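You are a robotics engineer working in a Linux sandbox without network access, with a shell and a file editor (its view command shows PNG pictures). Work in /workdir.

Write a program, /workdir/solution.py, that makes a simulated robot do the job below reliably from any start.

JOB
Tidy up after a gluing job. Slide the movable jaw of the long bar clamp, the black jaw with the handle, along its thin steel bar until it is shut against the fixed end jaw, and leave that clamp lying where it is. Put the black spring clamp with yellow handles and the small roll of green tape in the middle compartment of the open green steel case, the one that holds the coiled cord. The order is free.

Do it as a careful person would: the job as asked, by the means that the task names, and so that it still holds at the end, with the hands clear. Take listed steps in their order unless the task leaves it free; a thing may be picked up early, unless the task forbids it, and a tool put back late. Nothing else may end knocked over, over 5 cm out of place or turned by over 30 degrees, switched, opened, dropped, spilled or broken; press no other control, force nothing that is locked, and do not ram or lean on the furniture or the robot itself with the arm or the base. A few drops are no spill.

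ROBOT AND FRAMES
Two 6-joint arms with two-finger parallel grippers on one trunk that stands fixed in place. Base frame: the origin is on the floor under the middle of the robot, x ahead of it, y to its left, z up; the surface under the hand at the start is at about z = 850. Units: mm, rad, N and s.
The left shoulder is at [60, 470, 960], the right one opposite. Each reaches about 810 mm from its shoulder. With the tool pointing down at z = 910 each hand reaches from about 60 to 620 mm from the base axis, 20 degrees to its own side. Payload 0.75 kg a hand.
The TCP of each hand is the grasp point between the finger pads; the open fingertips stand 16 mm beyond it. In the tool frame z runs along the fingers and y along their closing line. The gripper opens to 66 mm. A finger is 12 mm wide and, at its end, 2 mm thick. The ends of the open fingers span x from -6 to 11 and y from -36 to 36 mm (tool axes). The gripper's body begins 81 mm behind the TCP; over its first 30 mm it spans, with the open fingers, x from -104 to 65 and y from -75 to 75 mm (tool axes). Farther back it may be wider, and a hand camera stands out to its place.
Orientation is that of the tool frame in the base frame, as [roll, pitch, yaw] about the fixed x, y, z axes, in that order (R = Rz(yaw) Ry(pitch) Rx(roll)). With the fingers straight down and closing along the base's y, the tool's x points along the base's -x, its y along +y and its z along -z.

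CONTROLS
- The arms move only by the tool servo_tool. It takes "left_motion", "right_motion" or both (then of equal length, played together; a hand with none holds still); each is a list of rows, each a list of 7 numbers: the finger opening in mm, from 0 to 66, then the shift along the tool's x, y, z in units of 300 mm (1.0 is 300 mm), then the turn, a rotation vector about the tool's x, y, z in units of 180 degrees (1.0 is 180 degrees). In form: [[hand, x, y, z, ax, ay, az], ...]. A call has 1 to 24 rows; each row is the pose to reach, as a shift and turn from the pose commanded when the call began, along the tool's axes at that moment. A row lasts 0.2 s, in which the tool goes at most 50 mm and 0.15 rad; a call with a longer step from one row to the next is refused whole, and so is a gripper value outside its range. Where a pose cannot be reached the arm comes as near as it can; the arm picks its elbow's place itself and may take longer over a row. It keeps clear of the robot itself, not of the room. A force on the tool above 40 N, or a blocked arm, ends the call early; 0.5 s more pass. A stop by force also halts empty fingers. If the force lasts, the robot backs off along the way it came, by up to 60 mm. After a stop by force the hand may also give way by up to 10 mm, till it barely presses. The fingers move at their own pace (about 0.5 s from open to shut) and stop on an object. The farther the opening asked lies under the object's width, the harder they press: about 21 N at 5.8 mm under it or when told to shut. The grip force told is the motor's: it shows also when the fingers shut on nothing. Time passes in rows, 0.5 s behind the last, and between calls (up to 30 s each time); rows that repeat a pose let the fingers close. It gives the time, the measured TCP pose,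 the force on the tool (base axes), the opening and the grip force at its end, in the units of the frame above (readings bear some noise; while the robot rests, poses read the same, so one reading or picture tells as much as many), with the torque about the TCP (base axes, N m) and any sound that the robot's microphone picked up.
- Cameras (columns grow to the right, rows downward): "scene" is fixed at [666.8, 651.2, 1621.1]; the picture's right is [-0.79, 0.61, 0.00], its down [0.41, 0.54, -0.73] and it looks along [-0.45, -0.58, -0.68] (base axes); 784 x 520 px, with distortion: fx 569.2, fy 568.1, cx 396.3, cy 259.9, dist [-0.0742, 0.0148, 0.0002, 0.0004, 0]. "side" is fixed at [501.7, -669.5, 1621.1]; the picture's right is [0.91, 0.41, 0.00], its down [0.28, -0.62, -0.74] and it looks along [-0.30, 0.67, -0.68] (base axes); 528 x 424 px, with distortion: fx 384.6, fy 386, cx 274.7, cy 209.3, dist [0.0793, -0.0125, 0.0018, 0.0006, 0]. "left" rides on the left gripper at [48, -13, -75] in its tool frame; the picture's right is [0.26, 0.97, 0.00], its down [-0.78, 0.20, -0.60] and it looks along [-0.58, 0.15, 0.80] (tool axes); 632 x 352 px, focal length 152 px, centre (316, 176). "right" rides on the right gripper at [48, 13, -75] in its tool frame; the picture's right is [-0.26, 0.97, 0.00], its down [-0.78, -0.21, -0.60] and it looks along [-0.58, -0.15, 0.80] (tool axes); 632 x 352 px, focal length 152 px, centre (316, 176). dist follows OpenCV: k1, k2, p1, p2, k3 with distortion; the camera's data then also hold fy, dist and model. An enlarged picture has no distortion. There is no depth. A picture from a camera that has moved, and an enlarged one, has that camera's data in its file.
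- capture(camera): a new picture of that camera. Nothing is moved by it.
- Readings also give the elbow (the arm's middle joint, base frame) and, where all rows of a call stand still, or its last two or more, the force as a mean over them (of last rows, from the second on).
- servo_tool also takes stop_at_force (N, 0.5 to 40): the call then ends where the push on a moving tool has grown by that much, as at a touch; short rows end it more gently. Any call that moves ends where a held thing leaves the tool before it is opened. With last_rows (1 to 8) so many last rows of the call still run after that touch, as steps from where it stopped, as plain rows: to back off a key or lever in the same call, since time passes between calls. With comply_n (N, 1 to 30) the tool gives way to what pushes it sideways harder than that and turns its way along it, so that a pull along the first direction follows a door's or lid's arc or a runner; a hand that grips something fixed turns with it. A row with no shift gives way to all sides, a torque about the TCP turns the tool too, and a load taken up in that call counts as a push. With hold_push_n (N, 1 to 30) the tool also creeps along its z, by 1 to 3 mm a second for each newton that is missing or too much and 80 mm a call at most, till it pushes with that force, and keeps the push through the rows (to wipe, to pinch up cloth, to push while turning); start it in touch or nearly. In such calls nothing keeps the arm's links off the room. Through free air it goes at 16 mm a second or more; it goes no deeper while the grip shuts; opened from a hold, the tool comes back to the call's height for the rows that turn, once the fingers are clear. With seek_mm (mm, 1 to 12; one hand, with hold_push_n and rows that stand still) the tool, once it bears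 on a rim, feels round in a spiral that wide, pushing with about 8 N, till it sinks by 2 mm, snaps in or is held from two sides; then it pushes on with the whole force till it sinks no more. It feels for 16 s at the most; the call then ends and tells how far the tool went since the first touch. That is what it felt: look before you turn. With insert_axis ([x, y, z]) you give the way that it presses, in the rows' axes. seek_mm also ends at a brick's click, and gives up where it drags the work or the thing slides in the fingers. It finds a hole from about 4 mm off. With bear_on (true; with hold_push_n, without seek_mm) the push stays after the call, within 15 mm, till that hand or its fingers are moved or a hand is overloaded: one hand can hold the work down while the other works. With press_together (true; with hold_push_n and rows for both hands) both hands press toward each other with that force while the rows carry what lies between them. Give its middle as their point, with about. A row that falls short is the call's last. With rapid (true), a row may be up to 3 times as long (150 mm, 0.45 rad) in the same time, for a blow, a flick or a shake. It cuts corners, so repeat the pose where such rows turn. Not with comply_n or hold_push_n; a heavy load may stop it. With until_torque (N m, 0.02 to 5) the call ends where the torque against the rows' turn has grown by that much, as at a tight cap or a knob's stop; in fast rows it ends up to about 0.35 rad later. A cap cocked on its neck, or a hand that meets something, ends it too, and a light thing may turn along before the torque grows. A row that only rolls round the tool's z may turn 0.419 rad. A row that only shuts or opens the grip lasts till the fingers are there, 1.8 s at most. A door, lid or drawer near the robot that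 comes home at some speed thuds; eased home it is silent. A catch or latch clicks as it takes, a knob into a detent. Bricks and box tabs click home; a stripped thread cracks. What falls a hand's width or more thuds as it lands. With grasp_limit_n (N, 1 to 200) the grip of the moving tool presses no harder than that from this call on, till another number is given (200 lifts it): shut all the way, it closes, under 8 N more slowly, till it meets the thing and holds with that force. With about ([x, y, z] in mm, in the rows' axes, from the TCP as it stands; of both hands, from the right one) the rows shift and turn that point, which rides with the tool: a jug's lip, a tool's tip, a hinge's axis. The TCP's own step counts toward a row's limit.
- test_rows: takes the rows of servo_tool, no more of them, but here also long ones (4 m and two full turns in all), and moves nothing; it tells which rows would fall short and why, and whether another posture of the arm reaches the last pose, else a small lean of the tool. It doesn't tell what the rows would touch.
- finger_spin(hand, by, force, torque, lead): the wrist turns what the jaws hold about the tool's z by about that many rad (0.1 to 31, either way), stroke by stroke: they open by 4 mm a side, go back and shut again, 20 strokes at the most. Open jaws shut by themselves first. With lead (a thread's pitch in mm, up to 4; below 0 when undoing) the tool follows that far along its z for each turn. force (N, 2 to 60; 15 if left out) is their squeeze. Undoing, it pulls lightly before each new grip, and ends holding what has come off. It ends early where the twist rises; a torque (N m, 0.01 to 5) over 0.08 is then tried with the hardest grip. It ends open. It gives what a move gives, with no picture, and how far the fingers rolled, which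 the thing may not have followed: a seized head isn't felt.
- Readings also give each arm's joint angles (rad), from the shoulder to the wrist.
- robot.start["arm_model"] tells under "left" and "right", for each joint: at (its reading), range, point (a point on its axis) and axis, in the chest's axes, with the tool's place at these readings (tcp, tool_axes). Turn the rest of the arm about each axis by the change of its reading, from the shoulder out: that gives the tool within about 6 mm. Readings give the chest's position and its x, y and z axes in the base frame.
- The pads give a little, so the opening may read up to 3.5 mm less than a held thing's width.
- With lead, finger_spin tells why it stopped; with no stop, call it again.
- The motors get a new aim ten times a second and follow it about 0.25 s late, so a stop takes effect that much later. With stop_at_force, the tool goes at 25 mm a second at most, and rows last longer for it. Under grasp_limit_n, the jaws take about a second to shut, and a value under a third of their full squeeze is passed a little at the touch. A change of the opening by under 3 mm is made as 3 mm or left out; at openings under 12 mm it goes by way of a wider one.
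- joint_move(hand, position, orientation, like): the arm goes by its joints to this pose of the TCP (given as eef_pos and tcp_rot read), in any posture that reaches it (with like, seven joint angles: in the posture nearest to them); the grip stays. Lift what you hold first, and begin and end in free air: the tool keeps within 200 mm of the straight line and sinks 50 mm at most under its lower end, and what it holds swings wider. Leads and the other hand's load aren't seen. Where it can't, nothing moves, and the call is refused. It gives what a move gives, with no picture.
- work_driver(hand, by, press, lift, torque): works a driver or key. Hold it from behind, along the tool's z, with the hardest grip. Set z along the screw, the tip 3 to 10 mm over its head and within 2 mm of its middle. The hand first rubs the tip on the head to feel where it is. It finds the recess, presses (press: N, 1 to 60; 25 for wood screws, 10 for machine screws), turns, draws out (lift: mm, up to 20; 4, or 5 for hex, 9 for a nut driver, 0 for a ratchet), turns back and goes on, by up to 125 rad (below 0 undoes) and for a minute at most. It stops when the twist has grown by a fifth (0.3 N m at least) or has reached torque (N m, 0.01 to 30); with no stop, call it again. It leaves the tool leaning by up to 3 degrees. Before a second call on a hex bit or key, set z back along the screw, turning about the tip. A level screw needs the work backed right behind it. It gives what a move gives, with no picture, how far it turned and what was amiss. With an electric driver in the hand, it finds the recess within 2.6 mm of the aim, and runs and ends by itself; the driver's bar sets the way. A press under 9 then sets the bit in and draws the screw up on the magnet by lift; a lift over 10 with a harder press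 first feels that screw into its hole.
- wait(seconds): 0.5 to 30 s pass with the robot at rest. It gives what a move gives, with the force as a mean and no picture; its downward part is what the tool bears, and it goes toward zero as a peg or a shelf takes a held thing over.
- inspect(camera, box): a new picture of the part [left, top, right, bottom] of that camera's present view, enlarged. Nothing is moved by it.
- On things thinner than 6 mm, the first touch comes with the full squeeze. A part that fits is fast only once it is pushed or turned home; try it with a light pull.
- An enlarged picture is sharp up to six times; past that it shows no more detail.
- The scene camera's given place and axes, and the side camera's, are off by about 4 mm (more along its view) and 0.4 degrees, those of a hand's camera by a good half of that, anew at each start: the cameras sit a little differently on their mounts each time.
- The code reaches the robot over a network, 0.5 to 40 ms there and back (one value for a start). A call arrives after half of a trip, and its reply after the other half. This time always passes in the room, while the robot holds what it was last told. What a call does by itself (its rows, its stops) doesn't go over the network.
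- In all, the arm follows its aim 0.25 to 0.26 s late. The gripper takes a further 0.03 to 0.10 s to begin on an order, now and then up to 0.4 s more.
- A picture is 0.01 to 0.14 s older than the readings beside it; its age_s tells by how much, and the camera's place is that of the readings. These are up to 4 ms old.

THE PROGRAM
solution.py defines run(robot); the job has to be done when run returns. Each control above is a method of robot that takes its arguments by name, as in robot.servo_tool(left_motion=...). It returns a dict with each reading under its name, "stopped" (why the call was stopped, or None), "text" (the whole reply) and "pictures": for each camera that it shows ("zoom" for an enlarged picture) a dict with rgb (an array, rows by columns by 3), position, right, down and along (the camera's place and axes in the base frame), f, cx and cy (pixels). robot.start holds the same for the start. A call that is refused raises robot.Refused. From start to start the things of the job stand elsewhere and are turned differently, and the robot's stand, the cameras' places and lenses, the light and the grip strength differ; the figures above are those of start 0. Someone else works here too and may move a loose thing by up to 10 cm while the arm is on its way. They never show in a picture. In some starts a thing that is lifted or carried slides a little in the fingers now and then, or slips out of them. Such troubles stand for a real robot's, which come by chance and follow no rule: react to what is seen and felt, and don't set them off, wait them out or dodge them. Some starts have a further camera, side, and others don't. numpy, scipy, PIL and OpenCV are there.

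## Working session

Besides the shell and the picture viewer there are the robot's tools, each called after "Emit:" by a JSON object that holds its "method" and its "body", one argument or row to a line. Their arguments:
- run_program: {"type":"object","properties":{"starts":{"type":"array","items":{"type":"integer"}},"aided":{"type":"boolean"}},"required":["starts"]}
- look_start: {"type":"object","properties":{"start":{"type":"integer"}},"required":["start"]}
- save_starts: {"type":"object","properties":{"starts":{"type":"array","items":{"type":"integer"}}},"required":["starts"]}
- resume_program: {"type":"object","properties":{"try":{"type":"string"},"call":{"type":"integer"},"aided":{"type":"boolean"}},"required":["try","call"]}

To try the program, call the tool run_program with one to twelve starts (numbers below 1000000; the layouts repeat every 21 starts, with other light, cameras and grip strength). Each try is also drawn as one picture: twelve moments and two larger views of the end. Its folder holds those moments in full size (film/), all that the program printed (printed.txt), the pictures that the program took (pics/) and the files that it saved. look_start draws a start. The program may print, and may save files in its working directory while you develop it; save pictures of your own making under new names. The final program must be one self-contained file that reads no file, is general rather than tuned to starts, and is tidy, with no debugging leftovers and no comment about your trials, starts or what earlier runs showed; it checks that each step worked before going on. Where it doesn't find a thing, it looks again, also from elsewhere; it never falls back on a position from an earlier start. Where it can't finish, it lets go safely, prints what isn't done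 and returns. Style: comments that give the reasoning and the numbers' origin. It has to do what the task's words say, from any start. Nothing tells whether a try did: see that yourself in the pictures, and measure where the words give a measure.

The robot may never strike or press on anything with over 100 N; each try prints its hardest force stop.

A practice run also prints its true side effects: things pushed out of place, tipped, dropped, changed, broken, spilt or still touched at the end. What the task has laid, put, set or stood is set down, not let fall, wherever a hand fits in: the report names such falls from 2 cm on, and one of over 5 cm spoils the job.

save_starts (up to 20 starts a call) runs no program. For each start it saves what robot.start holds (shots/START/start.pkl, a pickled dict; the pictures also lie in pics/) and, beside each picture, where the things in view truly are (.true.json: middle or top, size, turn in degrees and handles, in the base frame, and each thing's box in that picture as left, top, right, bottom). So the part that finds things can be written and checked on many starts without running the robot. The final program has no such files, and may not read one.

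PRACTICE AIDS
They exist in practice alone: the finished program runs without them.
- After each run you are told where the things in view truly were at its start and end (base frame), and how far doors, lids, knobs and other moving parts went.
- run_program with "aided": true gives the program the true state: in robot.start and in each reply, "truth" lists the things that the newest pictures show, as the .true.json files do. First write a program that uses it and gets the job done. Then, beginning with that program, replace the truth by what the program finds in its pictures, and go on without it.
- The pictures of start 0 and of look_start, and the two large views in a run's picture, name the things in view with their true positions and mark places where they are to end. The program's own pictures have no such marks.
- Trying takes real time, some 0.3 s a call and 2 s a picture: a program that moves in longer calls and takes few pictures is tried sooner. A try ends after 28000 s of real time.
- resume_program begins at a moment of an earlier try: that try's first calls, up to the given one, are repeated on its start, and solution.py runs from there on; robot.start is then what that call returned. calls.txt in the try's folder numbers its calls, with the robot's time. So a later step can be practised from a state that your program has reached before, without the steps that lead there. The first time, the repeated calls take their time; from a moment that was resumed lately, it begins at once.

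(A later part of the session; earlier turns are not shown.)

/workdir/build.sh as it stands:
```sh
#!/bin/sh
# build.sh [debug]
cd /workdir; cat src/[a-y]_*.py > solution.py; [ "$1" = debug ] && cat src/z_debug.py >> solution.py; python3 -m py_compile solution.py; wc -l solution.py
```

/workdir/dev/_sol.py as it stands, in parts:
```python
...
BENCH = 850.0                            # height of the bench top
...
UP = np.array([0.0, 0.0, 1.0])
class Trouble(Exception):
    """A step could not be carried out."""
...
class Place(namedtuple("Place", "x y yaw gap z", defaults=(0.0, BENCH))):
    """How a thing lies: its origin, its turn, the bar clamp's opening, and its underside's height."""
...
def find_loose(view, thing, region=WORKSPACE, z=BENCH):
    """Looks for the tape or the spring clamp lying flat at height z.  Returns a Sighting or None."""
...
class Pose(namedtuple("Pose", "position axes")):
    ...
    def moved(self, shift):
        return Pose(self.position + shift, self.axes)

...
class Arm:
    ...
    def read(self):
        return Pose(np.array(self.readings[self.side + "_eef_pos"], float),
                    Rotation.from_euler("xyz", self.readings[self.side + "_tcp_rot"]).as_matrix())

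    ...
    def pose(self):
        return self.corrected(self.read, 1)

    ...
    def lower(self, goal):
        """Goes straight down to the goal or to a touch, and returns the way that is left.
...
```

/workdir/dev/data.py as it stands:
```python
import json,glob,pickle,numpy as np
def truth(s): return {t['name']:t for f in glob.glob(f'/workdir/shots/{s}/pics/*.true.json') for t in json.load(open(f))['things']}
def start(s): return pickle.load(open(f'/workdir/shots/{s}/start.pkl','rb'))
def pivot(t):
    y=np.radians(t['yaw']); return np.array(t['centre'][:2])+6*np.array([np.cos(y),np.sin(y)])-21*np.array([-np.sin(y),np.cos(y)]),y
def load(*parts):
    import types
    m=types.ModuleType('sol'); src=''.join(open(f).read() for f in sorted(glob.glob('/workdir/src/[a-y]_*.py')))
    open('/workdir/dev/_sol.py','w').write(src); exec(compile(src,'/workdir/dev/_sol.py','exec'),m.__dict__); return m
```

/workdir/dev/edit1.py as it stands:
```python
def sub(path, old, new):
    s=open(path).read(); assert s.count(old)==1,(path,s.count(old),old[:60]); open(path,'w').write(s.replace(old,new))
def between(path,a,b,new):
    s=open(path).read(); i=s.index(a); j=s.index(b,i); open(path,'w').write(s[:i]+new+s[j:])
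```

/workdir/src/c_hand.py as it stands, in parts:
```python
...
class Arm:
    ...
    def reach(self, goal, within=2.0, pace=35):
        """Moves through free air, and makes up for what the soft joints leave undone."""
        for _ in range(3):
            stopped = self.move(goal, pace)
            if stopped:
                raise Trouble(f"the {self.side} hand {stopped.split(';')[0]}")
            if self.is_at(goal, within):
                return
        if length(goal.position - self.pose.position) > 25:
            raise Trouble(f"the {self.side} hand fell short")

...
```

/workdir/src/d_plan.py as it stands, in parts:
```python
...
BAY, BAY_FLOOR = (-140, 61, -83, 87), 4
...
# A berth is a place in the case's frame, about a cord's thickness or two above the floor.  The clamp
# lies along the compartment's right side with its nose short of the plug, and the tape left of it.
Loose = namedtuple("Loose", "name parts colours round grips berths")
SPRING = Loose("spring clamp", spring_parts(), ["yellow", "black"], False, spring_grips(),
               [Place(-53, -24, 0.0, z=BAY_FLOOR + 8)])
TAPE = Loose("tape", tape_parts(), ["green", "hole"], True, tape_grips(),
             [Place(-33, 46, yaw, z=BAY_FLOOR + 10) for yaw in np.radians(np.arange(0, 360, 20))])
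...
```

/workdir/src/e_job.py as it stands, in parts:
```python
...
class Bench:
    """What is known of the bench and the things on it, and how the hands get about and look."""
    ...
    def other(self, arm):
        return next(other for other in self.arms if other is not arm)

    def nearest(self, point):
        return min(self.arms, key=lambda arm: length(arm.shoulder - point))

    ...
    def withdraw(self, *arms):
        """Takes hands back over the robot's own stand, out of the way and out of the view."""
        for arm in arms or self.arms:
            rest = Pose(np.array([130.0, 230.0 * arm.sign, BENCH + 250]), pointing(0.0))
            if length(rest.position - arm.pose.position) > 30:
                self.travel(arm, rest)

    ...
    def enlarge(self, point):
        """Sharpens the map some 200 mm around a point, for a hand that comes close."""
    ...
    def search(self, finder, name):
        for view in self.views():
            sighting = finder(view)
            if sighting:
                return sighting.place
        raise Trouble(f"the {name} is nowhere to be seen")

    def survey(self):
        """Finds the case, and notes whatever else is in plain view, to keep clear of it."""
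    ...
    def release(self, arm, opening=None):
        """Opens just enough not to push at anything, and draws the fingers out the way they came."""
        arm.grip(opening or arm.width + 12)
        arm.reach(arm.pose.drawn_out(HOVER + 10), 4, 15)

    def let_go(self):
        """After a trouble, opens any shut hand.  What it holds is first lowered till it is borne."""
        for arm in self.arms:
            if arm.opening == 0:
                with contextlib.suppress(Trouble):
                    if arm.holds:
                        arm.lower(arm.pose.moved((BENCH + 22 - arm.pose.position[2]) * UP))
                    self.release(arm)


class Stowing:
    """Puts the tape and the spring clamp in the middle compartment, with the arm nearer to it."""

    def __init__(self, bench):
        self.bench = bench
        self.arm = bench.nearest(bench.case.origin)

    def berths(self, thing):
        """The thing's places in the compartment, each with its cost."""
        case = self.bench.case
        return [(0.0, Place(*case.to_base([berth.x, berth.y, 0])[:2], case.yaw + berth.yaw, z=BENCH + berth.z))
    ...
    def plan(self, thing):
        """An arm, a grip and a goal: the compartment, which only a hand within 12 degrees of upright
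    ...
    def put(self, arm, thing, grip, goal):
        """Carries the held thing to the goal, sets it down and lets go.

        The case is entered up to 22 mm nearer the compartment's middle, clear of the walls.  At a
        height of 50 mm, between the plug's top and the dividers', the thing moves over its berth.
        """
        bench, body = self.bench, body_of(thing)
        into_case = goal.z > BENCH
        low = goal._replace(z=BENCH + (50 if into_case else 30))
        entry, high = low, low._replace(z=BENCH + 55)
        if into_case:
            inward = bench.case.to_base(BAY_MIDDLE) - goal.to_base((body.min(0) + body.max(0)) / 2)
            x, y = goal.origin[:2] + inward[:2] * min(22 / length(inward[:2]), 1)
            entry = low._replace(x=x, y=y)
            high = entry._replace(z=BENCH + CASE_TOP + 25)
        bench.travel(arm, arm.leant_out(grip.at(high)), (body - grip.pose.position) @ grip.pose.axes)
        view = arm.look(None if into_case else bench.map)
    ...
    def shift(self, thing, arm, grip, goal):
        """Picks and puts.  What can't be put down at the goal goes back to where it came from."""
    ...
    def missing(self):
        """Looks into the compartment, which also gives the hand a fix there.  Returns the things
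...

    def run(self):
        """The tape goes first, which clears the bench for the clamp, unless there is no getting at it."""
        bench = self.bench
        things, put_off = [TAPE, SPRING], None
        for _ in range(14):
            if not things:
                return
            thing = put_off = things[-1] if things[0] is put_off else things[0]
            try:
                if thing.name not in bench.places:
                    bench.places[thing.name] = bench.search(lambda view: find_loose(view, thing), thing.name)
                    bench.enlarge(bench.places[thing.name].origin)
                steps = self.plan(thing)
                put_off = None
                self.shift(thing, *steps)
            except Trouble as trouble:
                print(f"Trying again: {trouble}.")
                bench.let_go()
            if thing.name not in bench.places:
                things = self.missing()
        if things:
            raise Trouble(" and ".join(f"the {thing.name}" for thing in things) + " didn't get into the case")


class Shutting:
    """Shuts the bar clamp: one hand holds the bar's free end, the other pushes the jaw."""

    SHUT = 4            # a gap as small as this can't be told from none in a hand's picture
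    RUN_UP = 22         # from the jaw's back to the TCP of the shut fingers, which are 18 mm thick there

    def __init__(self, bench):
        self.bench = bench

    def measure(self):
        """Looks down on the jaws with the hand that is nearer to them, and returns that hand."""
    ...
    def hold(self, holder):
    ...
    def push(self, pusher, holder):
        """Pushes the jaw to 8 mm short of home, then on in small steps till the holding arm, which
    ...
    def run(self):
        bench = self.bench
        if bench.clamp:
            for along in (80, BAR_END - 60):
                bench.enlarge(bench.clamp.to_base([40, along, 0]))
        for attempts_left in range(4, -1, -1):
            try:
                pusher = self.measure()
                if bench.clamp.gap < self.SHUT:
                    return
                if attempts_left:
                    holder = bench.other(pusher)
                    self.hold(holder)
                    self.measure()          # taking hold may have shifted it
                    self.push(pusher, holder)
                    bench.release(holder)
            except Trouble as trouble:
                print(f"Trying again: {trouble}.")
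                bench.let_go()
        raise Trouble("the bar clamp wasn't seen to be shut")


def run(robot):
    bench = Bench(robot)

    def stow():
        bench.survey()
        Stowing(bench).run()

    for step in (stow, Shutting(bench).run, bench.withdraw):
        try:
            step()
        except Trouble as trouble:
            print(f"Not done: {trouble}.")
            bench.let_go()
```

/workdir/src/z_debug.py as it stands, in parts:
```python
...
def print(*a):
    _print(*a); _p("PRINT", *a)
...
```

```bash
cd /workdir && cp -r src dev/src_backup_013 && cat > dev/e.py <<'EOF'
from edit1 import *
sub('src/d_plan.py', "[Place(-53, -24, 0.0, z=BAY_FLOOR + 8)])", "[Place(-51, -23, 0.1, z=BAY_FLOOR + 8)])")
sub('src/d_plan.py', "with its nose short of the plug, and the tape left of it.", "with its nose beside the plug, and the tape left of it.")
sub('src/e_job.py', "height of 50 mm, between the plug's top", "height of 56 mm, between the plug's top")
sub('src/e_job.py', "low = goal._replace(z=BENCH + (50 if into_case else 30))", "low = goal._replace(z=BENCH + (56 if into_case else 30))")
between('src/e_job.py', '    def let_go(self):', '\n\nclass Stowing:', '''    def let_go(self):
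        """Opens any shut hand.  What it holds is first lowered till it is borne."""
        for arm in self.arms:
            if arm.opening == 0:
                with contextlib.suppress(Trouble):
                    if arm.holds:
                        arm.lower(arm.pose.moved((BENCH + 22 - arm.pose.position[2]) * UP))
                    self.release(arm)

    @contextlib.contextmanager
    def attempt(self, verdict="Setback"):
        """A trouble ends the enclosed steps only: it is told, and the hands let go."""
        try:
            yield
        except Trouble as trouble:
            print(f"{verdict}: {trouble}.")
            self.let_go()
''')
sub('src/e_job.py', '''        self.arm = bench.nearest(bench.case.origin)
''', '''        self.arm = bench.nearest(bench.case.origin)
        self.outside = [TAPE, SPRING]       # till they are seen in the compartment
''')
between('src/e_job.py', '    def run(self):\n        """The tape goes first', '\n\nclass Shutting:', '''    def stow(self, thing):
        """Shifts a thing till it is seen in the compartment.  Seven tries allow for fetching it
        nearer, and for its being moved or slipping a few times."""
        bench = self.bench
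        for _ in range(7):
            if thing not in self.outside:
                return
            if thing.name not in bench.places:
                bench.places[thing.name] = bench.search(lambda view: find_loose(view, thing), thing.name)
                bench.enlarge(bench.places[thing.name].origin)
            steps = self.plan(thing)
            with bench.attempt():
                self.shift(thing, *steps)
            if thing.name not in bench.places:
                self.outside = self.missing()

    def run(self):
        """The tape goes first, which clears the bench for the clamp.  The second round is for a
        thing that couldn't be seen or got at while the other lay in its way."""
        for thing in (TAPE, SPRING) * 2:
            with self.bench.attempt():
                self.stow(thing)
        if self.outside:
            names = " and ".join(f"the {thing.name}" for thing in self.outside)
            raise Trouble(f"{names} didn't get into the case")
''')
between('src/e_job.py', '        for attempts_left in range(4, -1, -1):', '        raise Trouble("the bar clamp wasn\'t seen', '''        for pushes_left in range(4, -1, -1):
            with bench.attempt():
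                pusher = self.measure()
                if bench.clamp.gap < self.SHUT:
                    return
                if pushes_left:
                    holder = bench.other(pusher)
                    self.hold(holder)
                    self.measure()          # taking hold may have shifted it
                    self.push(pusher, holder)
                    bench.release(holder)
''')
s=open('src/e_job.py').read(); i=s.index('def run(robot):')
open('src/e_job.py','w').write(s[:i]+'''def run(robot):
    bench = Bench(robot)
    with bench.attempt("Not done"):
        bench.survey()
        Stowing(bench).run()
    with bench.attempt("Not done"):
        Shutting(bench).run()
    with bench.attempt("Hands not drawn back"):
        bench.withdraw()
''')
EOF
python3 dev/e.py && ./build.sh && grep -h "stopped\|ended\|Trying" runs/*/printed.txt | sort | uniq -c | sort -rn | head -20; grep -h "^mv" runs/01*/log.txt | grep -o "st [0-9]* .*" | cut -d' ' -f3- | sed 's/oth.*//' | sed 's/[0-9.]\+/N/g' | sort | uniq -c | sort -rn | head
```

```text
1431 solution.py
     40 Trying again: the spring clamp isn't where it was.
     14 Trying again: the bar clamp isn't where it was.
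      6 Trying again: the tape lies elsewhere now.
      4 Trying again: the fingers didn't get hold as they should.
      3 Trying again: the left hand stopped in row 5 (left hand): the held thing left the tool; the commanded pose is now the measured one.
      2 Trying again: the left hand stopped in row 3 (left hand): the held thing left the tool; the commanded pose is now the measured one.
      1 down [453.1, 83.1, 888.5] [-2.4, 0.3, 1.4] 65.8 0.0 stopped in row 3 (left hand): the force on the tool passed its limit at 40 N (the readings are from after the stop); the commanded pose is now the measured one
      1 dict_keys(['stopped', 'text', 'time_s', 'left_eef_pos', 'left_tcp_rot', 'left_contact_force', 'left_torque', 'left_grip_width', 'left_grip_force', 'left_joint angles', 'left_elbow', 'right_eef_pos', 'right_tcp_rot', 'right_contact_force', 'right_torque', 'right_grip_width', 'right_grip_force', 'right_joint angles', 'right_elbow', "right joints allow a turn about the tool's z of", 'chest position', 'chest axes', 'truth', 'pictures'])
      1 Trying again: the tape isn't where it was.
      1 Trying again: the left hand was stopped (stopped in row 2 (left hand): the force on the tool passed its limit at 40 N (the readings are from after the stop); the commanded pose is now the measured one).
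      1 INSP {'position': array([ 666.8,  651.2, 1621.1]), 'right': array([-0.7936,  0.6084,  0.    ]), 'down': array([ 0.4128,  0.5385, -0.7346]), 'along': array([-0.4469, -0.583 , -0.6785]), 'f': 2082.3, 'cx': 922.1, 'cy': 460.7, 'age_s': 0.069, 'rgb': (521, 784, 3)} ['stopped', 'text', '3.66 times; it has an f, cx and cy of its own', 'truth', 'pictures'] 3.66 times; it has an f, cx and cy of its own
      1 INSP {'position': array([ 501.7, -669.5, 1621.1]), 'right': array([0.9113, 0.4117, 0.    ]), 'down': array([ 0.2789, -0.6173, -0.7356]), 'along': array([-0.3029,  0.6704, -0.6774]), 'f': 2063.5, 'cx': -274.4, 'cy': -24.6, 'age_s': 0.045, 'rgb': (425, 528, 3)} ['stopped', 'text', '5.37 times; it has an f, cx and cy of its own', 'truth', 'pictures'] 5.37 times; it has an f, cx and cy of its own
      1 INSP {'position': array([ 283.8, -336.6, 1072. ]), 'right': array([ 2.55e-01,  9.67e-01, -2.00e-04]), 'down': array([ 0.7843, -0.2067,  0.585 ]), 'along': array([ 0.5656, -0.1493, -0.8111]), 'f': 266.6, 'cx': 317.8, 'cy': 309.8, 'age_s': 0.024, 'rgb': (352, 632, 3)} ['stopped', 'text', '1.76 times; it has an f, cx and cy of its own', 'truth', 'pictures'] 1.76 times; it has an f, cx and cy of its own
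   3634   
     27 stopped in row N (left hand): the force on the tool changed by as much as was asked; the c  
      8 stopped in row N (right hand): the force on the tool changed by as much as was asked; the   
      5 stopped in row N (left hand): the held thing left the tool; the commanded pose is now the   
      2 stopped in row N (left hand): the force on the tool changed by as much as was asked; the commanded pose now lies on the row's line, as far along as the tool got  
      1 stopped in row N (left hand): the force on the tool passed its limit at N N (the readings  
```

```bash
cd /workdir && timeout 570 python3 dev/t_plan.py "range(21)" 2>&1 | cut -c1-260
```

```text
0 [0. 0.] | t (351,42,0) l w16 lean0 c0.00 3s bay c0.27 y90 | s (452,36,-110) l w54 lean9 c0.19 2s | s (370,50,10) l w54 lean0 c0.07 0s bay c0.43 y6 | hold [  0.  374.8  24.1] -90 [-28.6  -0. ]
1 [ 0. 50.] | t (387,68,0) l w16 lean0 c0.03 3s bay c0.26 y90 | s (539,84,-74) l w54 lean24 c0.44 2s | s (430,90,6) l w54 lean0 c0.03 0s bay c0.43 y6 | hold [  0.  372.   22.4] 90 [-11.5  -0. ]
2 [ 0. 50.] | t (394,115,0) l w16 lean0 c0.00 2s bay c0.26 y90 | s (521,88,-63) l w54 lean17 c0.31 2s | s (410,90,-3) l w54 lean0 c0.02 0s bay c0.43 y6 | hold [  0.  372.   22.4] 90 [-11.5  -0. ]
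3 [0. 0.] | t (303,91,0) l w16 lean6 c0.16 2s bay c0.31 y-10 | s (457,87,151) l w13 lean23 c0.41 2s | s (410,30,131) l w54 lean0 c0.00 0s bay c0.49 y-174 | hold [  0.  374.8  24.1] -90 [-28.6  -0. ]
4 [50.  0.] | t (433,77,0) l w16 lean0 c0.04 1s bay c0.27 y90 | s (542,-11,180) r w54 lean35 c0.64 1s | s (410,30,160) l w54 lean0 c0.08 0s bay c0.43 y6 | hold [  0.  375.6  23.9] -90 [-34.4  -0. ]
5 [100. 100.] | t (382,157,0) l w16 lean0 c0.02 2s bay c0.26 y90 | s (592,106,-49) l w54 lean29 c0.52 2s | s (490,130,-89) l w54 lean0 c0.03 0s bay c0.42 y6 | hold [  0.  373.9  24.1] -90 [-22.9  -0. ]
6 [ 0. 50.] | t (313,126,0) l w16 lean0 c0.05 2s bay c0.26 y90 | s (479,135,152) l w13 lean23 c0.40 2s | s (430,70,132) l w54 lean0 c0.00 0s bay c0.49 y-174 | hold [  0.  372.   22.4] 90 [-11.5  -0. ]
7 [0. 0.] | t (315,-21,0) l w16 lean0 c0.03 2s bay c0.27 y90 | s (559,33,56) l w13 lean29 c0.71 2s | s (410,30,116) l w54 lean0 c0.01 0s bay c0.49 y-174 | hold [  0.  374.8  24.1] -90 [-28.6  -0. ]
8 [0. 0.] | t (279,-19,0) l w16 lean0 c0.01 2s bay c0.27 y90 | s (487,30,39) r w54 lean34 c0.61 2s | s (390,50,59) l w54 lean0 c0.05 0s bay c0.49 y-174 | hold [  0.  374.8  24.1] -90 [-28.6  -0. ]
9 [50.  0.] | t (391,-37,0) l w16 lean10 c0.20 0s bay c0.30 y10 | s (553,-29,-19) r w13 lean23 c0.43 1s | s (430,70,1) l w54 lean0 c0.45 0s bay c0.43 y6 | hold [  0.  375.6  23.9] -90 [-34.4  -0. ]
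10 [0. 0.] | t (347,79,0) l w16 lean0 c0.13 2s bay c0.27 y90 | s (452,14,-56) l w54 lean17 c0.30 2s | s (390,50,4) l w54 lean0 c0.03 0s bay c0.43 y6 | hold [  0.  374.8  24.1] -90 [-28.6  -0. ]
11 [0. 0.] | t (286,100,0) l w16 lean11 c0.23 2s bay c0.21 y-10 | s (434,15,-136) r w54 lean17 c0.30 2s | s (350,30,-116) l w54 lean0 c0.03 0s bay c0.43 y6 | hold [  0.  374.8  24.1] -90 [-28.6  -0. ]
12 [50. 50.] | t (446,8,0) l w16 lean6 c0.14 0s bay c0.31 y-10 | s (576,76,126) l w54 lean24 c0.43 2s | s (450,90,166) l w54 lean0 c0.02 0s bay c0.49 y-174 | hold [  0.  373.9  24.1] -90 [-22.9  -0. ]
13 [50. 50.] | t (344,93,0) l w16 lean0 c0.01 3s bay c0.26 y90 | s (541,54,122) l w54 lean23 c0.41 2s | s (430,70,122) l w54 lean0 c0.01 0s bay c0.49 y-174 | hold [  0.  373.9  24.1] -90 [-22.9  -0. ]
14 [0. 0.] | t (289,84,0) l w16 lean6 c0.11 2s bay c0.31 y-10 | s (458,12,-98) r w54 lean19 c0.34 2s | s (370,30,-98) l w54 lean0 c0.02 0s bay c0.43 y6 | hold [  0.  374.8  24.1] -90 [-28.6  -0. ]
15 [ 0. 50.] | t (437,37,0) l w16 lean0 c0.03 1s bay c0.26 y90 | s (501,93,-90) l w54 lean9 c0.18 2s | s (370,90,10) l w54 lean0 c0.03 0s bay c0.43 y6 | hold [  0.  372.   22.4] 90 [-11.5  -0. ]
16 [0. 0.] | t (360,27,0) l w16 lean0 c0.01 3s bay c0.27 y90 | s (525,24,-53) l w54 lean29 c0.52 2s | s (370,50,7) l w54 lean0 c0.04 0s bay c0.43 y6 | hold [  0.  374.8  24.1] -90 [-28.6  -0. ]
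17 [ 0. 50.] | t (415,86,0) l w16 lean0 c0.00 2s bay c0.26 y90 | s (542,135,172) l w13 lean40 c0.78 2s | s (470,90,132) l w54 lean0 c0.00 0s bay c0.49 y-174 | hold [  0.  372.   22.4] 90 [-11.5  -0. ]
18 [50. 50.] | t (418,87,0) l w16 lean0 c0.00 3s bay c0.26 y90 | s (568,30,-26) l w54 lean40 c0.71 2s | s (430,70,-6) l w54 lean0 c0.02 0s bay c0.43 y6 | hold [  0.  373.9  24.1] -90 [-22.9  -0. ]
19 [ 0. 50.] | t (299,37,0) l w16 lean0 c0.00 3s bay c0.26 y90 | s (485,25,-73) l w54 lean23 c0.41 2s | s (390,50,-53) l w54 lean0 c0.00 0s bay c0.43 y6 | hold [  0.  372.   22.4] 90 [-11.5  -0. ]
20 [50. 50.] | t (378,46,0) l w16 lean0 c0.00 3s bay c0.26 y90 | s (589,128,-1) l w54 lean41 c1.16 2s | s (450,90,-1) l w54 lean0 c0.02 0s bay c0.43 y6 | hold [  0.  373.9  24.1] -90 [-22.9  -0. ]
```

```bash
cd /workdir && cat > dev/e.py <<'EOF'
from edit1 import *
sub('src/c_hand.py', '''                raise Trouble(f"the {self.side} hand {stopped.split(';')[0]}")''',
 '''                reason = stopped.split(";")[0].split(": ")[-1]
                raise Trouble(f"the {self.side} hand was stopped, as {reason}")''')
EOF
python3 dev/e.py && ./build.sh debug
```

```text
1513 solution.py
```

Emit:
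{"method": "run_program", "body": {
  "starts": [210,211,212,213,214,215,216,217,218,219,220,221]
}}

```text
start 210: the program ran to its end; ended at 231 s after 197 calls; force stops 0; side effects: none; picture: runs/014_start210/film.png
truly, at the start (base frame, mm): bar clamp jaw middle [330.0, -300.0, 864.0], slid to 100.0 (shut -35.0, open 300.0); spring clamp middle [474.0, 34.0, 862.0], turned -110.0 degrees; steel case middle bay top [367.0, 355.0, 854.0], turned -90.0 degrees; insulating tape middle [351.0, 42.0, 859.0], turned -126.0 degrees; steel drill case latch middle [254.0, 200.0, 902.0], turned to 172.0 degrees (shut 0.0, open 172.0); square battery catch middle [332.0, 177.0, 883.0], turned to -0.0 degrees (shut 0.0, open 7.0); square battery middle [351.0, 216.0, 883.0], turned 90.0 degrees; old cordless drill middle [456.0, 255.0, 883.0], turned 90.0 degrees; old cordless drill trigger middle [463.0, 254.0, 883.0], slid to -0.0 (shut 0.0, open 8.0); steel case handle middle [229.0, 347.0, 897.0], turned to 28.2 degrees (shut 0.0, open 85.0); bar clamp middle [308.0, -284.0, 864.0], turned 0.0 degrees; sanding block middle [580.0, -150.0, 865.0], turned -10.0 degrees; box charger plug middle [446.0, 305.0, 871.0], turned -174.0 degrees; box charger cord middle [365.0, 375.0, 871.0]; steel drill case middle [406.0, 350.0, 896.0], turned -90.0 degrees; old cordless drill chuck middle [508.0, 362.0, 882.0], turned to 0.4 degrees (shut 0.0, open 360.0)
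truly, at the end (base frame, mm): bar clamp jaw middle [333.0, -438.0, 864.0], slid to -35.0 (shut -35.0, open 300.0); spring clamp middle [346.0, 345.0, 878.0], turned 8.0 degrees; steel case middle bay top [367.0, 355.0, 854.0], turned -90.0 degrees; insulating tape middle [374.0, 400.0, 871.0], turned 49.0 degrees; steel drill case latch middle [254.0, 200.0, 902.0], turned to 172.0 degrees (shut 0.0, open 172.0); steel case handle middle [229.0, 347.0, 897.0], turned to 28.3 degrees (shut 0.0, open 85.0); square battery middle [351.0, 216.0, 883.0], turned 90.0 degrees; bar clamp middle [308.0, -287.0, 860.0], turned 1.0 degrees; box charger cord middle [365.0, 374.0, 870.0]; steel drill case middle [406.0, 350.0, 896.0], turned -90.0 degrees; box charger plug middle [446.0, 305.0, 871.0], turned 119.0 degrees; old cordless drill trigger middle [463.0, 254.0, 883.0], slid to -0.0 (shut 0.0, open 8.0); old cordless drill middle [456.0, 255.0, 883.0], turned 90.0 degrees; box charger middle [388.0, 492.0, 903.0], turned -90.0 degrees
truly, parts that move: bar clamp jaw slides from -35 (shut) to 300 (open) mm: 100 at the start, -35 to 100.1 on the way, -35 at the end; steel drill case latch turns from 0 (shut) to 172 (open) degrees: 172 at the start, 172 to 172 on the way, 172 at the end; square battery catch turns from 0 (shut) to 7 (open) degrees: -0 at the start, -0 to -0 on the way, -0 at the end; old cordless drill trigger slides from 0 (shut) to 8 (open) mm: -0 at the start, -0 to -0 on the way, -0 at the end; steel case handle turns from 0 (shut) to 85 (open) degrees: 28.2 at the start, 28.2 to 28.3 on the way, 28.3 at the end; old cordless drill chuck turns from 0 (shut) to 360 (open) degrees: 0.4 at the start, 0.4 to 0.4 on the way, 0.4 at the end; steel drill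 case latch turns from 0 (shut) to 172 (open) degrees: 172 at the start, 172 to 172 on the way, 172 at the end; steel drill case latch turns from 0 (shut) to 172 (open) degrees: 172 at the start, 172 to 172 on the way, 172 at the end
Setback: the tape lies elsewhere now.
Setback: the left hand was stopped, as the held thing left the tool.

start 211: the program ran to its end; ended at 175 s after 151 calls; force stops 0; side effects: none; picture: runs/014_start211/film.png
truly, at the start (base frame, mm): bar clamp jaw middle [330.0, -250.0, 864.0], slid to 100.0 (shut -35.0, open 300.0); spring clamp middle [558.0, 95.0, 862.0], turned -74.0 degrees; steel case middle bay top [367.0, 405.0, 854.0], turned -90.0 degrees; insulating tape middle [387.0, 68.0, 859.0], turned 145.0 degrees; steel drill case latch middle [254.0, 250.0, 902.0], turned to 172.0 degrees (shut 0.0, open 172.0); square battery middle [351.0, 266.0, 883.0], turned 90.0 degrees; bar clamp middle [308.0, -234.0, 864.0], turned 0.0 degrees; old cordless drill middle [456.0, 305.0, 883.0], turned 90.0 degrees; old cordless drill trigger middle [463.0, 304.0, 883.0], slid to -0.0 (shut 0.0, open 8.0); steel case handle middle [229.0, 397.0, 897.0], turned to 28.2 degrees (shut 0.0, open 85.0); box charger plug middle [446.0, 355.0, 871.0], turned -174.0 degrees; sanding block middle [580.0, -100.0, 865.0], turned -10.0 degrees; box charger cord middle [365.0, 425.0, 871.0]; steel drill case middle [406.0, 400.0, 896.0], turned -90.0 degrees
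truly, at the end (base frame, mm): bar clamp jaw middle [333.0, -389.0, 864.0], slid to -35.0 (shut -35.0, open 300.0); spring clamp middle [351.0, 398.0, 877.0], turned 4.0 degrees; steel case middle bay top [367.0, 405.0, 854.0], turned -90.0 degrees; insulating tape middle [361.0, 446.0, 874.0], turned -73.0 degrees; steel drill case latch middle [254.0, 250.0, 902.0], turned to 172.0 degrees (shut 0.0, open 172.0); steel case handle middle [229.0, 397.0, 897.0], turned to 28.3 degrees (shut 0.0, open 85.0); square battery middle [351.0, 266.0, 883.0], turned 90.0 degrees; bar clamp middle [309.0, -239.0, 860.0], turned 0.0 degrees; box charger cord middle [367.0, 427.0, 870.0]; box charger plug middle [446.0, 355.0, 871.0], turned 60.0 degrees; old cordless drill trigger middle [463.0, 304.0, 883.0], slid to -0.0 (shut 0.0, open 8.0); steel drill case middle [406.0, 400.0, 896.0], turned -90.0 degrees; old cordless drill middle [456.0, 305.0, 883.0], turned 90.0 degrees; box charger middle [388.0, 542.0, 903.0], turned -90.0 degrees
truly, parts that move: bar clamp jaw slides from -35 (shut) to 300 (open) mm: 100 at the start, -35 to 100.2 on the way, -35 at the end; steel drill case latch turns from 0 (shut) to 172 (open) degrees: 172 at the start, 172 to 172 on the way, 172 at the end; old cordless drill trigger slides from 0 (shut) to 8 (open) mm: -0 at the start, -0 to -0 on the way, -0 at the end; steel case handle turns from 0 (shut) to 85 (open) degrees: 28.2 at the start, 28.2 to 28.3 on the way, 28.3 at the end; steel drill case latch turns from 0 (shut) to 172 (open) degrees: 172 at the start, 172 to 172 on the way, 172 at the end; steel drill case latch turns from 0 (shut) to 172 (open) degrees: 172 at the start, 172 to 172 on the way, 172 at the end; square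 battery catch turns from 0 (shut) to 7 (open) degrees: -0 at the start, -0 to -0 on the way, -0 at the end; old cordless drill chuck turns from 0 (shut) to 360 (open) degrees: 0.4 at the start, 0.4 to 0.4 on the way, 0.4 at the end

start 212: the program ran to its end; ended at 164 s after 142 calls; force stops 0; side effects: none; picture: runs/014_start212/film.png
truly, at the start (base frame, mm): bar clamp jaw middle [330.0, -250.0, 864.0], slid to 100.0 (shut -35.0, open 300.0); spring clamp middle [537.0, 103.0, 862.0], turned -63.0 degrees; steel case middle bay top [367.0, 405.0, 854.0], turned -90.0 degrees; insulating tape middle [394.0, 115.0, 859.0], turned -118.0 degrees; steel drill case latch middle [254.0, 250.0, 902.0], turned to 172.0 degrees (shut 0.0, open 172.0); square battery catch middle [332.0, 227.0, 883.0], turned to -0.0 degrees (shut 0.0, open 7.0); square battery middle [351.0, 266.0, 883.0], turned 90.0 degrees; steel case handle middle [229.0, 397.0, 897.0], turned to 28.2 degrees (shut 0.0, open 85.0); old cordless drill middle [456.0, 305.0, 883.0], turned 90.0 degrees; old cordless drill trigger middle [463.0, 304.0, 883.0], slid to -0.0 (shut 0.0, open 8.0); bar clamp middle [308.0, -234.0, 864.0], turned 0.0 degrees; box charger plug middle [446.0, 355.0, 871.0], turned -174.0 degrees; sanding block middle [580.0, -100.0, 865.0], turned -10.0 degrees; box charger cord middle [365.0, 425.0, 871.0]; steel drill case middle [406.0, 400.0, 896.0], turned -90.0 degrees
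truly, at the end (base frame, mm): bar clamp jaw middle [330.0, -388.0, 864.0], slid to -35.0 (shut -35.0, open 300.0); spring clamp middle [351.0, 393.0, 873.0], turned 6.0 degrees; steel case middle bay top [367.0, 405.0, 854.0], turned -90.0 degrees; insulating tape middle [376.0, 447.0, 873.0], turned 10.0 degrees; steel drill case latch middle [254.0, 250.0, 902.0], turned to 172.0 degrees (shut 0.0, open 172.0); steel case handle middle [229.0, 397.0, 897.0], turned to 28.4 degrees (shut 0.0, open 85.0); square battery middle [351.0, 266.0, 883.0], turned 90.0 degrees; bar clamp middle [305.0, -238.0, 860.0], turned 1.0 degrees; box charger cord middle [368.0, 431.0, 870.0]; steel drill case latch middle [254.0, 550.0, 902.0], turned to 172.0 degrees (shut 0.0, open 172.0); box charger plug middle [447.0, 350.0, 871.0], turned -177.0 degrees; steel drill case middle [406.0, 400.0, 896.0], turned -90.0 degrees; old cordless drill trigger middle [463.0, 304.0, 883.0], slid to -0.0 (shut 0.0, open 8.0); old cordless drill middle [456.0, 305.0, 883.0], turned 90.0 degrees; box charger middle [388.0, 542.0, 903.0], turned -90.0 degrees
truly, parts that move: bar clamp jaw slides from -35 (shut) to 300 (open) mm: 100 at the start, -35 to 100 on the way, -35 at the end; steel drill case latch turns from 0 (shut) to 172 (open) degrees: 172 at the start, 172 to 172 on the way, 172 at the end; square battery catch turns from 0 (shut) to 7 (open) degrees: -0 at the start, -0 to -0 on the way, -0 at the end; steel case handle turns from 0 (shut) to 85 (open) degrees: 28.2 at the start, 28.2 to 28.4 on the way, 28.4 at the end; old cordless drill trigger slides from 0 (shut) to 8 (open) mm: -0 at the start, -0 to -0 on the way, -0 at the end; steel drill case latch turns from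 0 (shut) to 172 (open) degrees: 172 at the start, 172 to 172 on the way, 172 at the end; steel drill case latch turns from 0 (shut) to 172 (open) degrees: 172 at the start, 172 to 172 on the way, 172 at the end; old cordless drill chuck turns from 0 (shut) to 360 (open) degrees: 0.4 at the start, 0.4 to 0.4 on the way, 0.4 at the end

start 213: the program ran to its end; ended at 162 s after 146 calls; force stops 0; side effects: none; picture: runs/014_start213/film.png
truly, at the start (base frame, mm): bar clamp jaw middle [330.0, -299.0, 864.0], slid to 100.0 (shut -35.0, open 300.0); spring clamp middle [452.0, 66.0, 862.0], turned 151.0 degrees; steel case middle bay top [367.0, 355.0, 854.0], turned -90.0 degrees; insulating tape middle [303.0, 91.0, 859.0], turned 103.0 degrees; steel drill case latch middle [254.0, 200.0, 902.0], turned to 172.0 degrees (shut 0.0, open 172.0); square battery catch middle [332.0, 177.0, 883.0], turned to -0.0 degrees (shut 0.0, open 7.0); square battery middle [351.0, 216.0, 883.0], turned 90.0 degrees; steel case handle middle [229.0, 347.0, 897.0], turned to 28.2 degrees (shut 0.0, open 85.0); old cordless drill middle [456.0, 255.0, 883.0], turned 90.0 degrees; old cordless drill trigger middle [463.0, 254.0, 883.0], slid to -0.0 (shut 0.0, open 8.0); box charger plug middle [445.0, 305.0, 871.0], turned -174.0 degrees; box charger cord middle [365.0, 375.0, 871.0]; bar clamp middle [308.0, -284.0, 864.0], turned 0.0 degrees; steel drill case middle [406.0, 350.0, 896.0], turned -90.0 degrees; sanding block middle [580.0, -150.0, 865.0], turned -10.0 degrees; old cordless drill chuck middle [508.0, 362.0, 882.0], turned to 0.4 degrees (shut 0.0, open 360.0)
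truly, at the end (base frame, mm): bar clamp jaw middle [332.0, -438.0, 864.0], slid to -35.0 (shut -35.0, open 300.0); spring clamp middle [352.0, 345.0, 881.0], turned 5.0 degrees; steel case middle bay top [367.0, 355.0, 854.0], turned -90.0 degrees; insulating tape middle [373.0, 399.0, 872.0], turned 75.0 degrees; steel drill case latch middle [254.0, 200.0, 902.0], turned to 172.0 degrees (shut 0.0, open 172.0); steel case handle middle [229.0, 347.0, 897.0], turned to 28.3 degrees (shut 0.0, open 85.0); square battery catch middle [332.0, 177.0, 883.0], turned to -0.0 degrees (shut 0.0, open 7.0); square battery middle [351.0, 216.0, 883.0], turned 90.0 degrees; bar clamp middle [307.0, -287.0, 860.0], turned 1.0 degrees; box charger cord middle [366.0, 374.0, 870.0]; steel drill case middle [406.0, 350.0, 896.0], turned -90.0 degrees; box charger plug middle [447.0, 305.0, 871.0], turned -85.0 degrees; old cordless drill trigger middle [463.0, 254.0, 883.0], slid to -0.0 (shut 0.0, open 8.0); old cordless drill middle [456.0, 255.0, 883.0], turned 90.0 degrees; box charger middle [387.0, 492.0, 903.0], turned -90.0 degrees
truly, parts that move: bar clamp jaw slides from -35 (shut) to 300 (open) mm: 100 at the start, -35 to 100 on the way, -35 at the end; steel drill case latch turns from 0 (shut) to 172 (open) degrees: 172 at the start, 172 to 172 on the way, 172 at the end; square battery catch turns from 0 (shut) to 7 (open) degrees: -0 at the start, -0 to -0 on the way, -0 at the end; steel case handle turns from 0 (shut) to 85 (open) degrees: 28.2 at the start, 28.2 to 28.3 on the way, 28.3 at the end; old cordless drill trigger slides from 0 (shut) to 8 (open) mm: -0 at the start, -0 to -0 on the way, -0 at the end; old cordless drill chuck turns from 0 (shut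) to 360 (open) degrees: 0.4 at the start, 0.4 to 0.4 on the way, 0.4 at the end; steel drill case latch turns from 0 (shut) to 172 (open) degrees: 172 at the start, 172 to 172 on the way, 172 at the end; steel drill case latch turns from 0 (shut) to 172 (open) degrees: 172 at the start, 172 to 172 on the way, 172 at the end

start 214: the program ran to its end; ended at 190 s after 166 calls; force stops 0; side effects: none; picture: runs/014_start214/film.png
truly, at the start (base frame, mm): bar clamp jaw middle [380.0, -300.0, 864.0], slid to 100.0 (shut -35.0, open 300.0); spring clamp middle [548.0, -32.0, 862.0], turned 180.0 degrees; steel case middle bay top [417.0, 355.0, 854.0], turned -90.0 degrees; insulating tape middle [433.0, 77.0, 859.0], turned -145.0 degrees; steel drill case latch middle [304.0, 200.0, 902.0], turned to 172.0 degrees (shut 0.0, open 172.0); square battery catch middle [382.0, 177.0, 883.0], turned to -0.0 degrees (shut 0.0, open 7.0); square battery middle [401.0, 216.0, 883.0], turned 90.0 degrees; steel case handle middle [279.0, 347.0, 897.0], turned to 28.2 degrees (shut 0.0, open 85.0); old cordless drill middle [506.0, 255.0, 883.0], turned 90.0 degrees; old cordless drill trigger middle [513.0, 254.0, 883.0], slid to -0.0 (shut 0.0, open 8.0); box charger plug middle [496.0, 305.0, 871.0], turned -174.0 degrees; box charger cord middle [415.0, 375.0, 871.0]; bar clamp middle [358.0, -284.0, 864.0], turned 0.0 degrees; steel drill case middle [456.0, 350.0, 896.0], turned -90.0 degrees
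truly, at the end (base frame, mm): bar clamp jaw middle [379.0, -438.0, 864.0], slid to -35.0 (shut -35.0, open 300.0); spring clamp middle [400.0, 345.0, 878.0], turned 6.0 degrees; steel case middle bay top [417.0, 355.0, 854.0], turned -90.0 degrees; insulating tape middle [425.0, 400.0, 871.0], turned -5.0 degrees; steel case handle middle [279.0, 347.0, 897.0], turned to 28.3 degrees (shut 0.0, open 85.0); square battery middle [401.0, 216.0, 883.0], turned 90.0 degrees; steel drill case latch middle [304.0, 500.0, 902.0], turned to 172.0 degrees (shut 0.0, open 172.0); bar clamp middle [356.0, -287.0, 860.0], turned 0.0 degrees; box charger cord middle [415.0, 374.0, 869.0]; steel drill case middle [456.0, 350.0, 896.0], turned -90.0 degrees; box charger plug middle [496.0, 304.0, 871.0], turned 103.0 degrees
truly, parts that move: bar clamp jaw slides from -35 (shut) to 300 (open) mm: 100 at the start, -35 to 100.1 on the way, -35 at the end; steel drill case latch turns from 0 (shut) to 172 (open) degrees: 172 at the start, 172 to 172 on the way, 172 at the end; square battery catch turns from 0 (shut) to 7 (open) degrees: -0 at the start, -0 to -0 on the way, -0 at the end; steel case handle turns from 0 (shut) to 85 (open) degrees: 28.2 at the start, 28.2 to 28.3 on the way, 28.3 at the end; old cordless drill trigger slides from 0 (shut) to 8 (open) mm: -0 at the start, -0 to -0 on the way, -0 at the end; steel drill case latch turns from 0 (shut) to 172 (open) degrees: 172 at the start, 172 to 172 on the way, 172 at the end; steel drill case latch turns from 0 (shut) to 172 (open) degrees: 172 at the start, 172 to 172 on the way, 172 at the end; old cordless drill chuck turns from 0 (shut) to 360 (open) degrees: 0.4 at the start, 0.4 to 0.4 on the way, 0.4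 at the end

start 215: the program ran to its end; ended at 182 s after 154 calls; force stops 0; side effects: none; picture: runs/014_start215/film.png
truly, at the start (base frame, mm): bar clamp jaw middle [430.0, -200.0, 864.0], slid to 100.0 (shut -35.0, open 300.0); spring clamp middle [605.0, 124.0, 862.0], turned -49.0 degrees; steel case middle bay top [467.0, 455.0, 854.0], turned -90.0 degrees; insulating tape middle [382.0, 157.0, 859.0], turned 36.0 degrees; steel drill case latch middle [354.0, 300.0, 902.0], turned to 172.0 degrees (shut 0.0, open 172.0); square battery middle [451.0, 316.0, 883.0], turned 90.0 degrees; bar clamp middle [408.0, -184.0, 864.0], turned 0.0 degrees; steel case handle middle [329.0, 447.0, 897.0], turned to 28.2 degrees (shut 0.0, open 85.0)
truly, at the end (base frame, mm): bar clamp jaw middle [431.0, -339.0, 864.0], slid to -35.0 (shut -35.0, open 300.0); spring clamp middle [442.0, 444.0, 878.0], turned 5.0 degrees; steel case middle bay top [467.0, 455.0, 854.0], turned -90.0 degrees; insulating tape middle [473.0, 496.0, 871.0], turned 174.0 degrees; steel case handle middle [329.0, 447.0, 897.0], turned to 28.4 degrees (shut 0.0, open 85.0); bar clamp middle [407.0, -188.0, 860.0], turned 0.0 degrees; square battery middle [451.0, 316.0, 883.0], turned 90.0 degrees
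truly, parts that move: bar clamp jaw slides from -35 (shut) to 300 (open) mm: 100 at the start, -35 to 100.1 on the way, -35 at the end; steel drill case latch turns from 0 (shut) to 172 (open) degrees: 172 at the start, 172 to 172 on the way, 172 at the end; steel case handle turns from 0 (shut) to 85 (open) degrees: 28.2 at the start, 28.2 to 28.4 on the way, 28.4 at the end; square battery catch turns from 0 (shut) to 7 (open) degrees: -0 at the start, -0 to -0 on the way, -0 at the end; old cordless drill trigger slides from 0 (shut) to 8 (open) mm: -0 at the start, -0 to -0 on the way, -0 at the end; old cordless drill chuck turns from 0 (shut) to 360 (open) degrees: 0.4 at the start, 0.4 to 0.4 on the way, 0.4 at the end; steel drill case lid turns from 0 (shut) to 121 (open) degrees: 121 at the start, 121 to 121 on the way, 121 at the end; steel drill case latch turns from 0 (shut) to 172 (open) degrees: 172 at the start, 172 to 172 on the way, 172 at the end
Setback: the tape lies elsewhere now.
Setback: the left hand was stopped, as the held thing left the tool.

start 216: the program ran to its end; ended at 188 s after 166 calls; force stops 0; side effects: none; picture: runs/014_start216/film.png
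truly, at the start (base frame, mm): bar clamp jaw middle [330.0, -249.0, 864.0], slid to 100.0 (shut -35.0, open 300.0); spring clamp middle [474.0, 114.0, 862.0], turned 152.0 degrees; steel case middle bay top [367.0, 405.0, 854.0], turned -90.0 degrees; insulating tape middle [313.0, 126.0, 859.0], turned -160.0 degrees; steel drill case latch middle [254.0, 250.0, 902.0], turned to 172.0 degrees (shut 0.0, open 172.0); square battery catch middle [332.0, 227.0, 883.0], turned to -0.0 degrees (shut 0.0, open 7.0); square battery middle [351.0, 266.0, 883.0], turned 90.0 degrees; old cordless drill middle [456.0, 305.0, 883.0], turned 90.0 degrees; old cordless drill trigger middle [463.0, 304.0, 883.0], slid to -0.0 (shut 0.0, open 8.0); steel case handle middle [229.0, 397.0, 897.0], turned to 28.2 degrees (shut 0.0, open 85.0); box charger plug middle [445.0, 355.0, 871.0], turned -174.0 degrees; box charger cord middle [365.0, 425.0, 871.0]; bar clamp middle [308.0, -234.0, 864.0], turned 0.0 degrees; steel drill case middle [406.0, 400.0, 896.0], turned -90.0 degrees; sanding block middle [580.0, -100.0, 865.0], turned -10.0 degrees; old cordless drill chuck middle [508.0, 412.0, 882.0], turned to 0.4 degrees (shut 0.0, open 360.0)
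truly, at the end (base frame, mm): bar clamp jaw middle [330.0, -387.0, 864.0], slid to -35.0 (shut -35.0, open 300.0); spring clamp middle [353.0, 400.0, 885.0], turned 5.0 degrees; steel case middle bay top [367.0, 405.0, 854.0], turned -90.0 degrees; insulating tape middle [379.0, 457.0, 870.0], turned -10.0 degrees; steel drill case latch middle [254.0, 250.0, 902.0], turned to 172.0 degrees (shut 0.0, open 172.0); steel case handle middle [229.0, 397.0, 897.0], turned to 28.4 degrees (shut 0.0, open 85.0); square battery middle [351.0, 266.0, 883.0], turned 90.0 degrees; bar clamp middle [305.0, -237.0, 860.0], turned 1.0 degrees; box charger cord middle [365.0, 426.0, 869.0]; box charger plug middle [446.0, 355.0, 871.0], turned 136.0 degrees; old cordless drill trigger middle [463.0, 304.0, 883.0], slid to -0.0 (shut 0.0, open 8.0); steel drill case middle [406.0, 400.0, 896.0], turned -90.0 degrees; old cordless drill middle [456.0, 305.0, 883.0], turned 90.0 degrees; box charger middle [387.0, 542.0, 903.0], turned -90.0 degrees
truly, parts that move: bar clamp jaw slides from -35 (shut) to 300 (open) mm: 100 at the start, -35 to 100 on the way, -35 at the end; steel drill case latch turns from 0 (shut) to 172 (open) degrees: 172 at the start, 172 to 172 on the way, 172 at the end; square battery catch turns from 0 (shut) to 7 (open) degrees: -0 at the start, -0 to -0 on the way, -0 at the end; old cordless drill trigger slides from 0 (shut) to 8 (open) mm: -0 at the start, -0 to -0 on the way, -0 at the end; steel case handle turns from 0 (shut) to 85 (open) degrees: 28.2 at the start, 28.2 to 28.4 on the way, 28.4 at the end; old cordless drill chuck turns from 0 (shut) to 360 (open) degrees: 0.4 at the start, 0.4 to 0.4 on the way, 0.4 at the end; steel drill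 case latch turns from 0 (shut) to 172 (open) degrees: 172 at the start, 172 to 172 on the way, 172 at the end; steel drill case latch turns from 0 (shut) to 172 (open) degrees: 172 at the start, 172 to 172 on the way, 172 at the end
Setback: the tape lies elsewhere now.

start 217: the program ran to its end; ended at 253 s after 211 calls; force stops 0; side effects: none; picture: runs/014_start217/film.png
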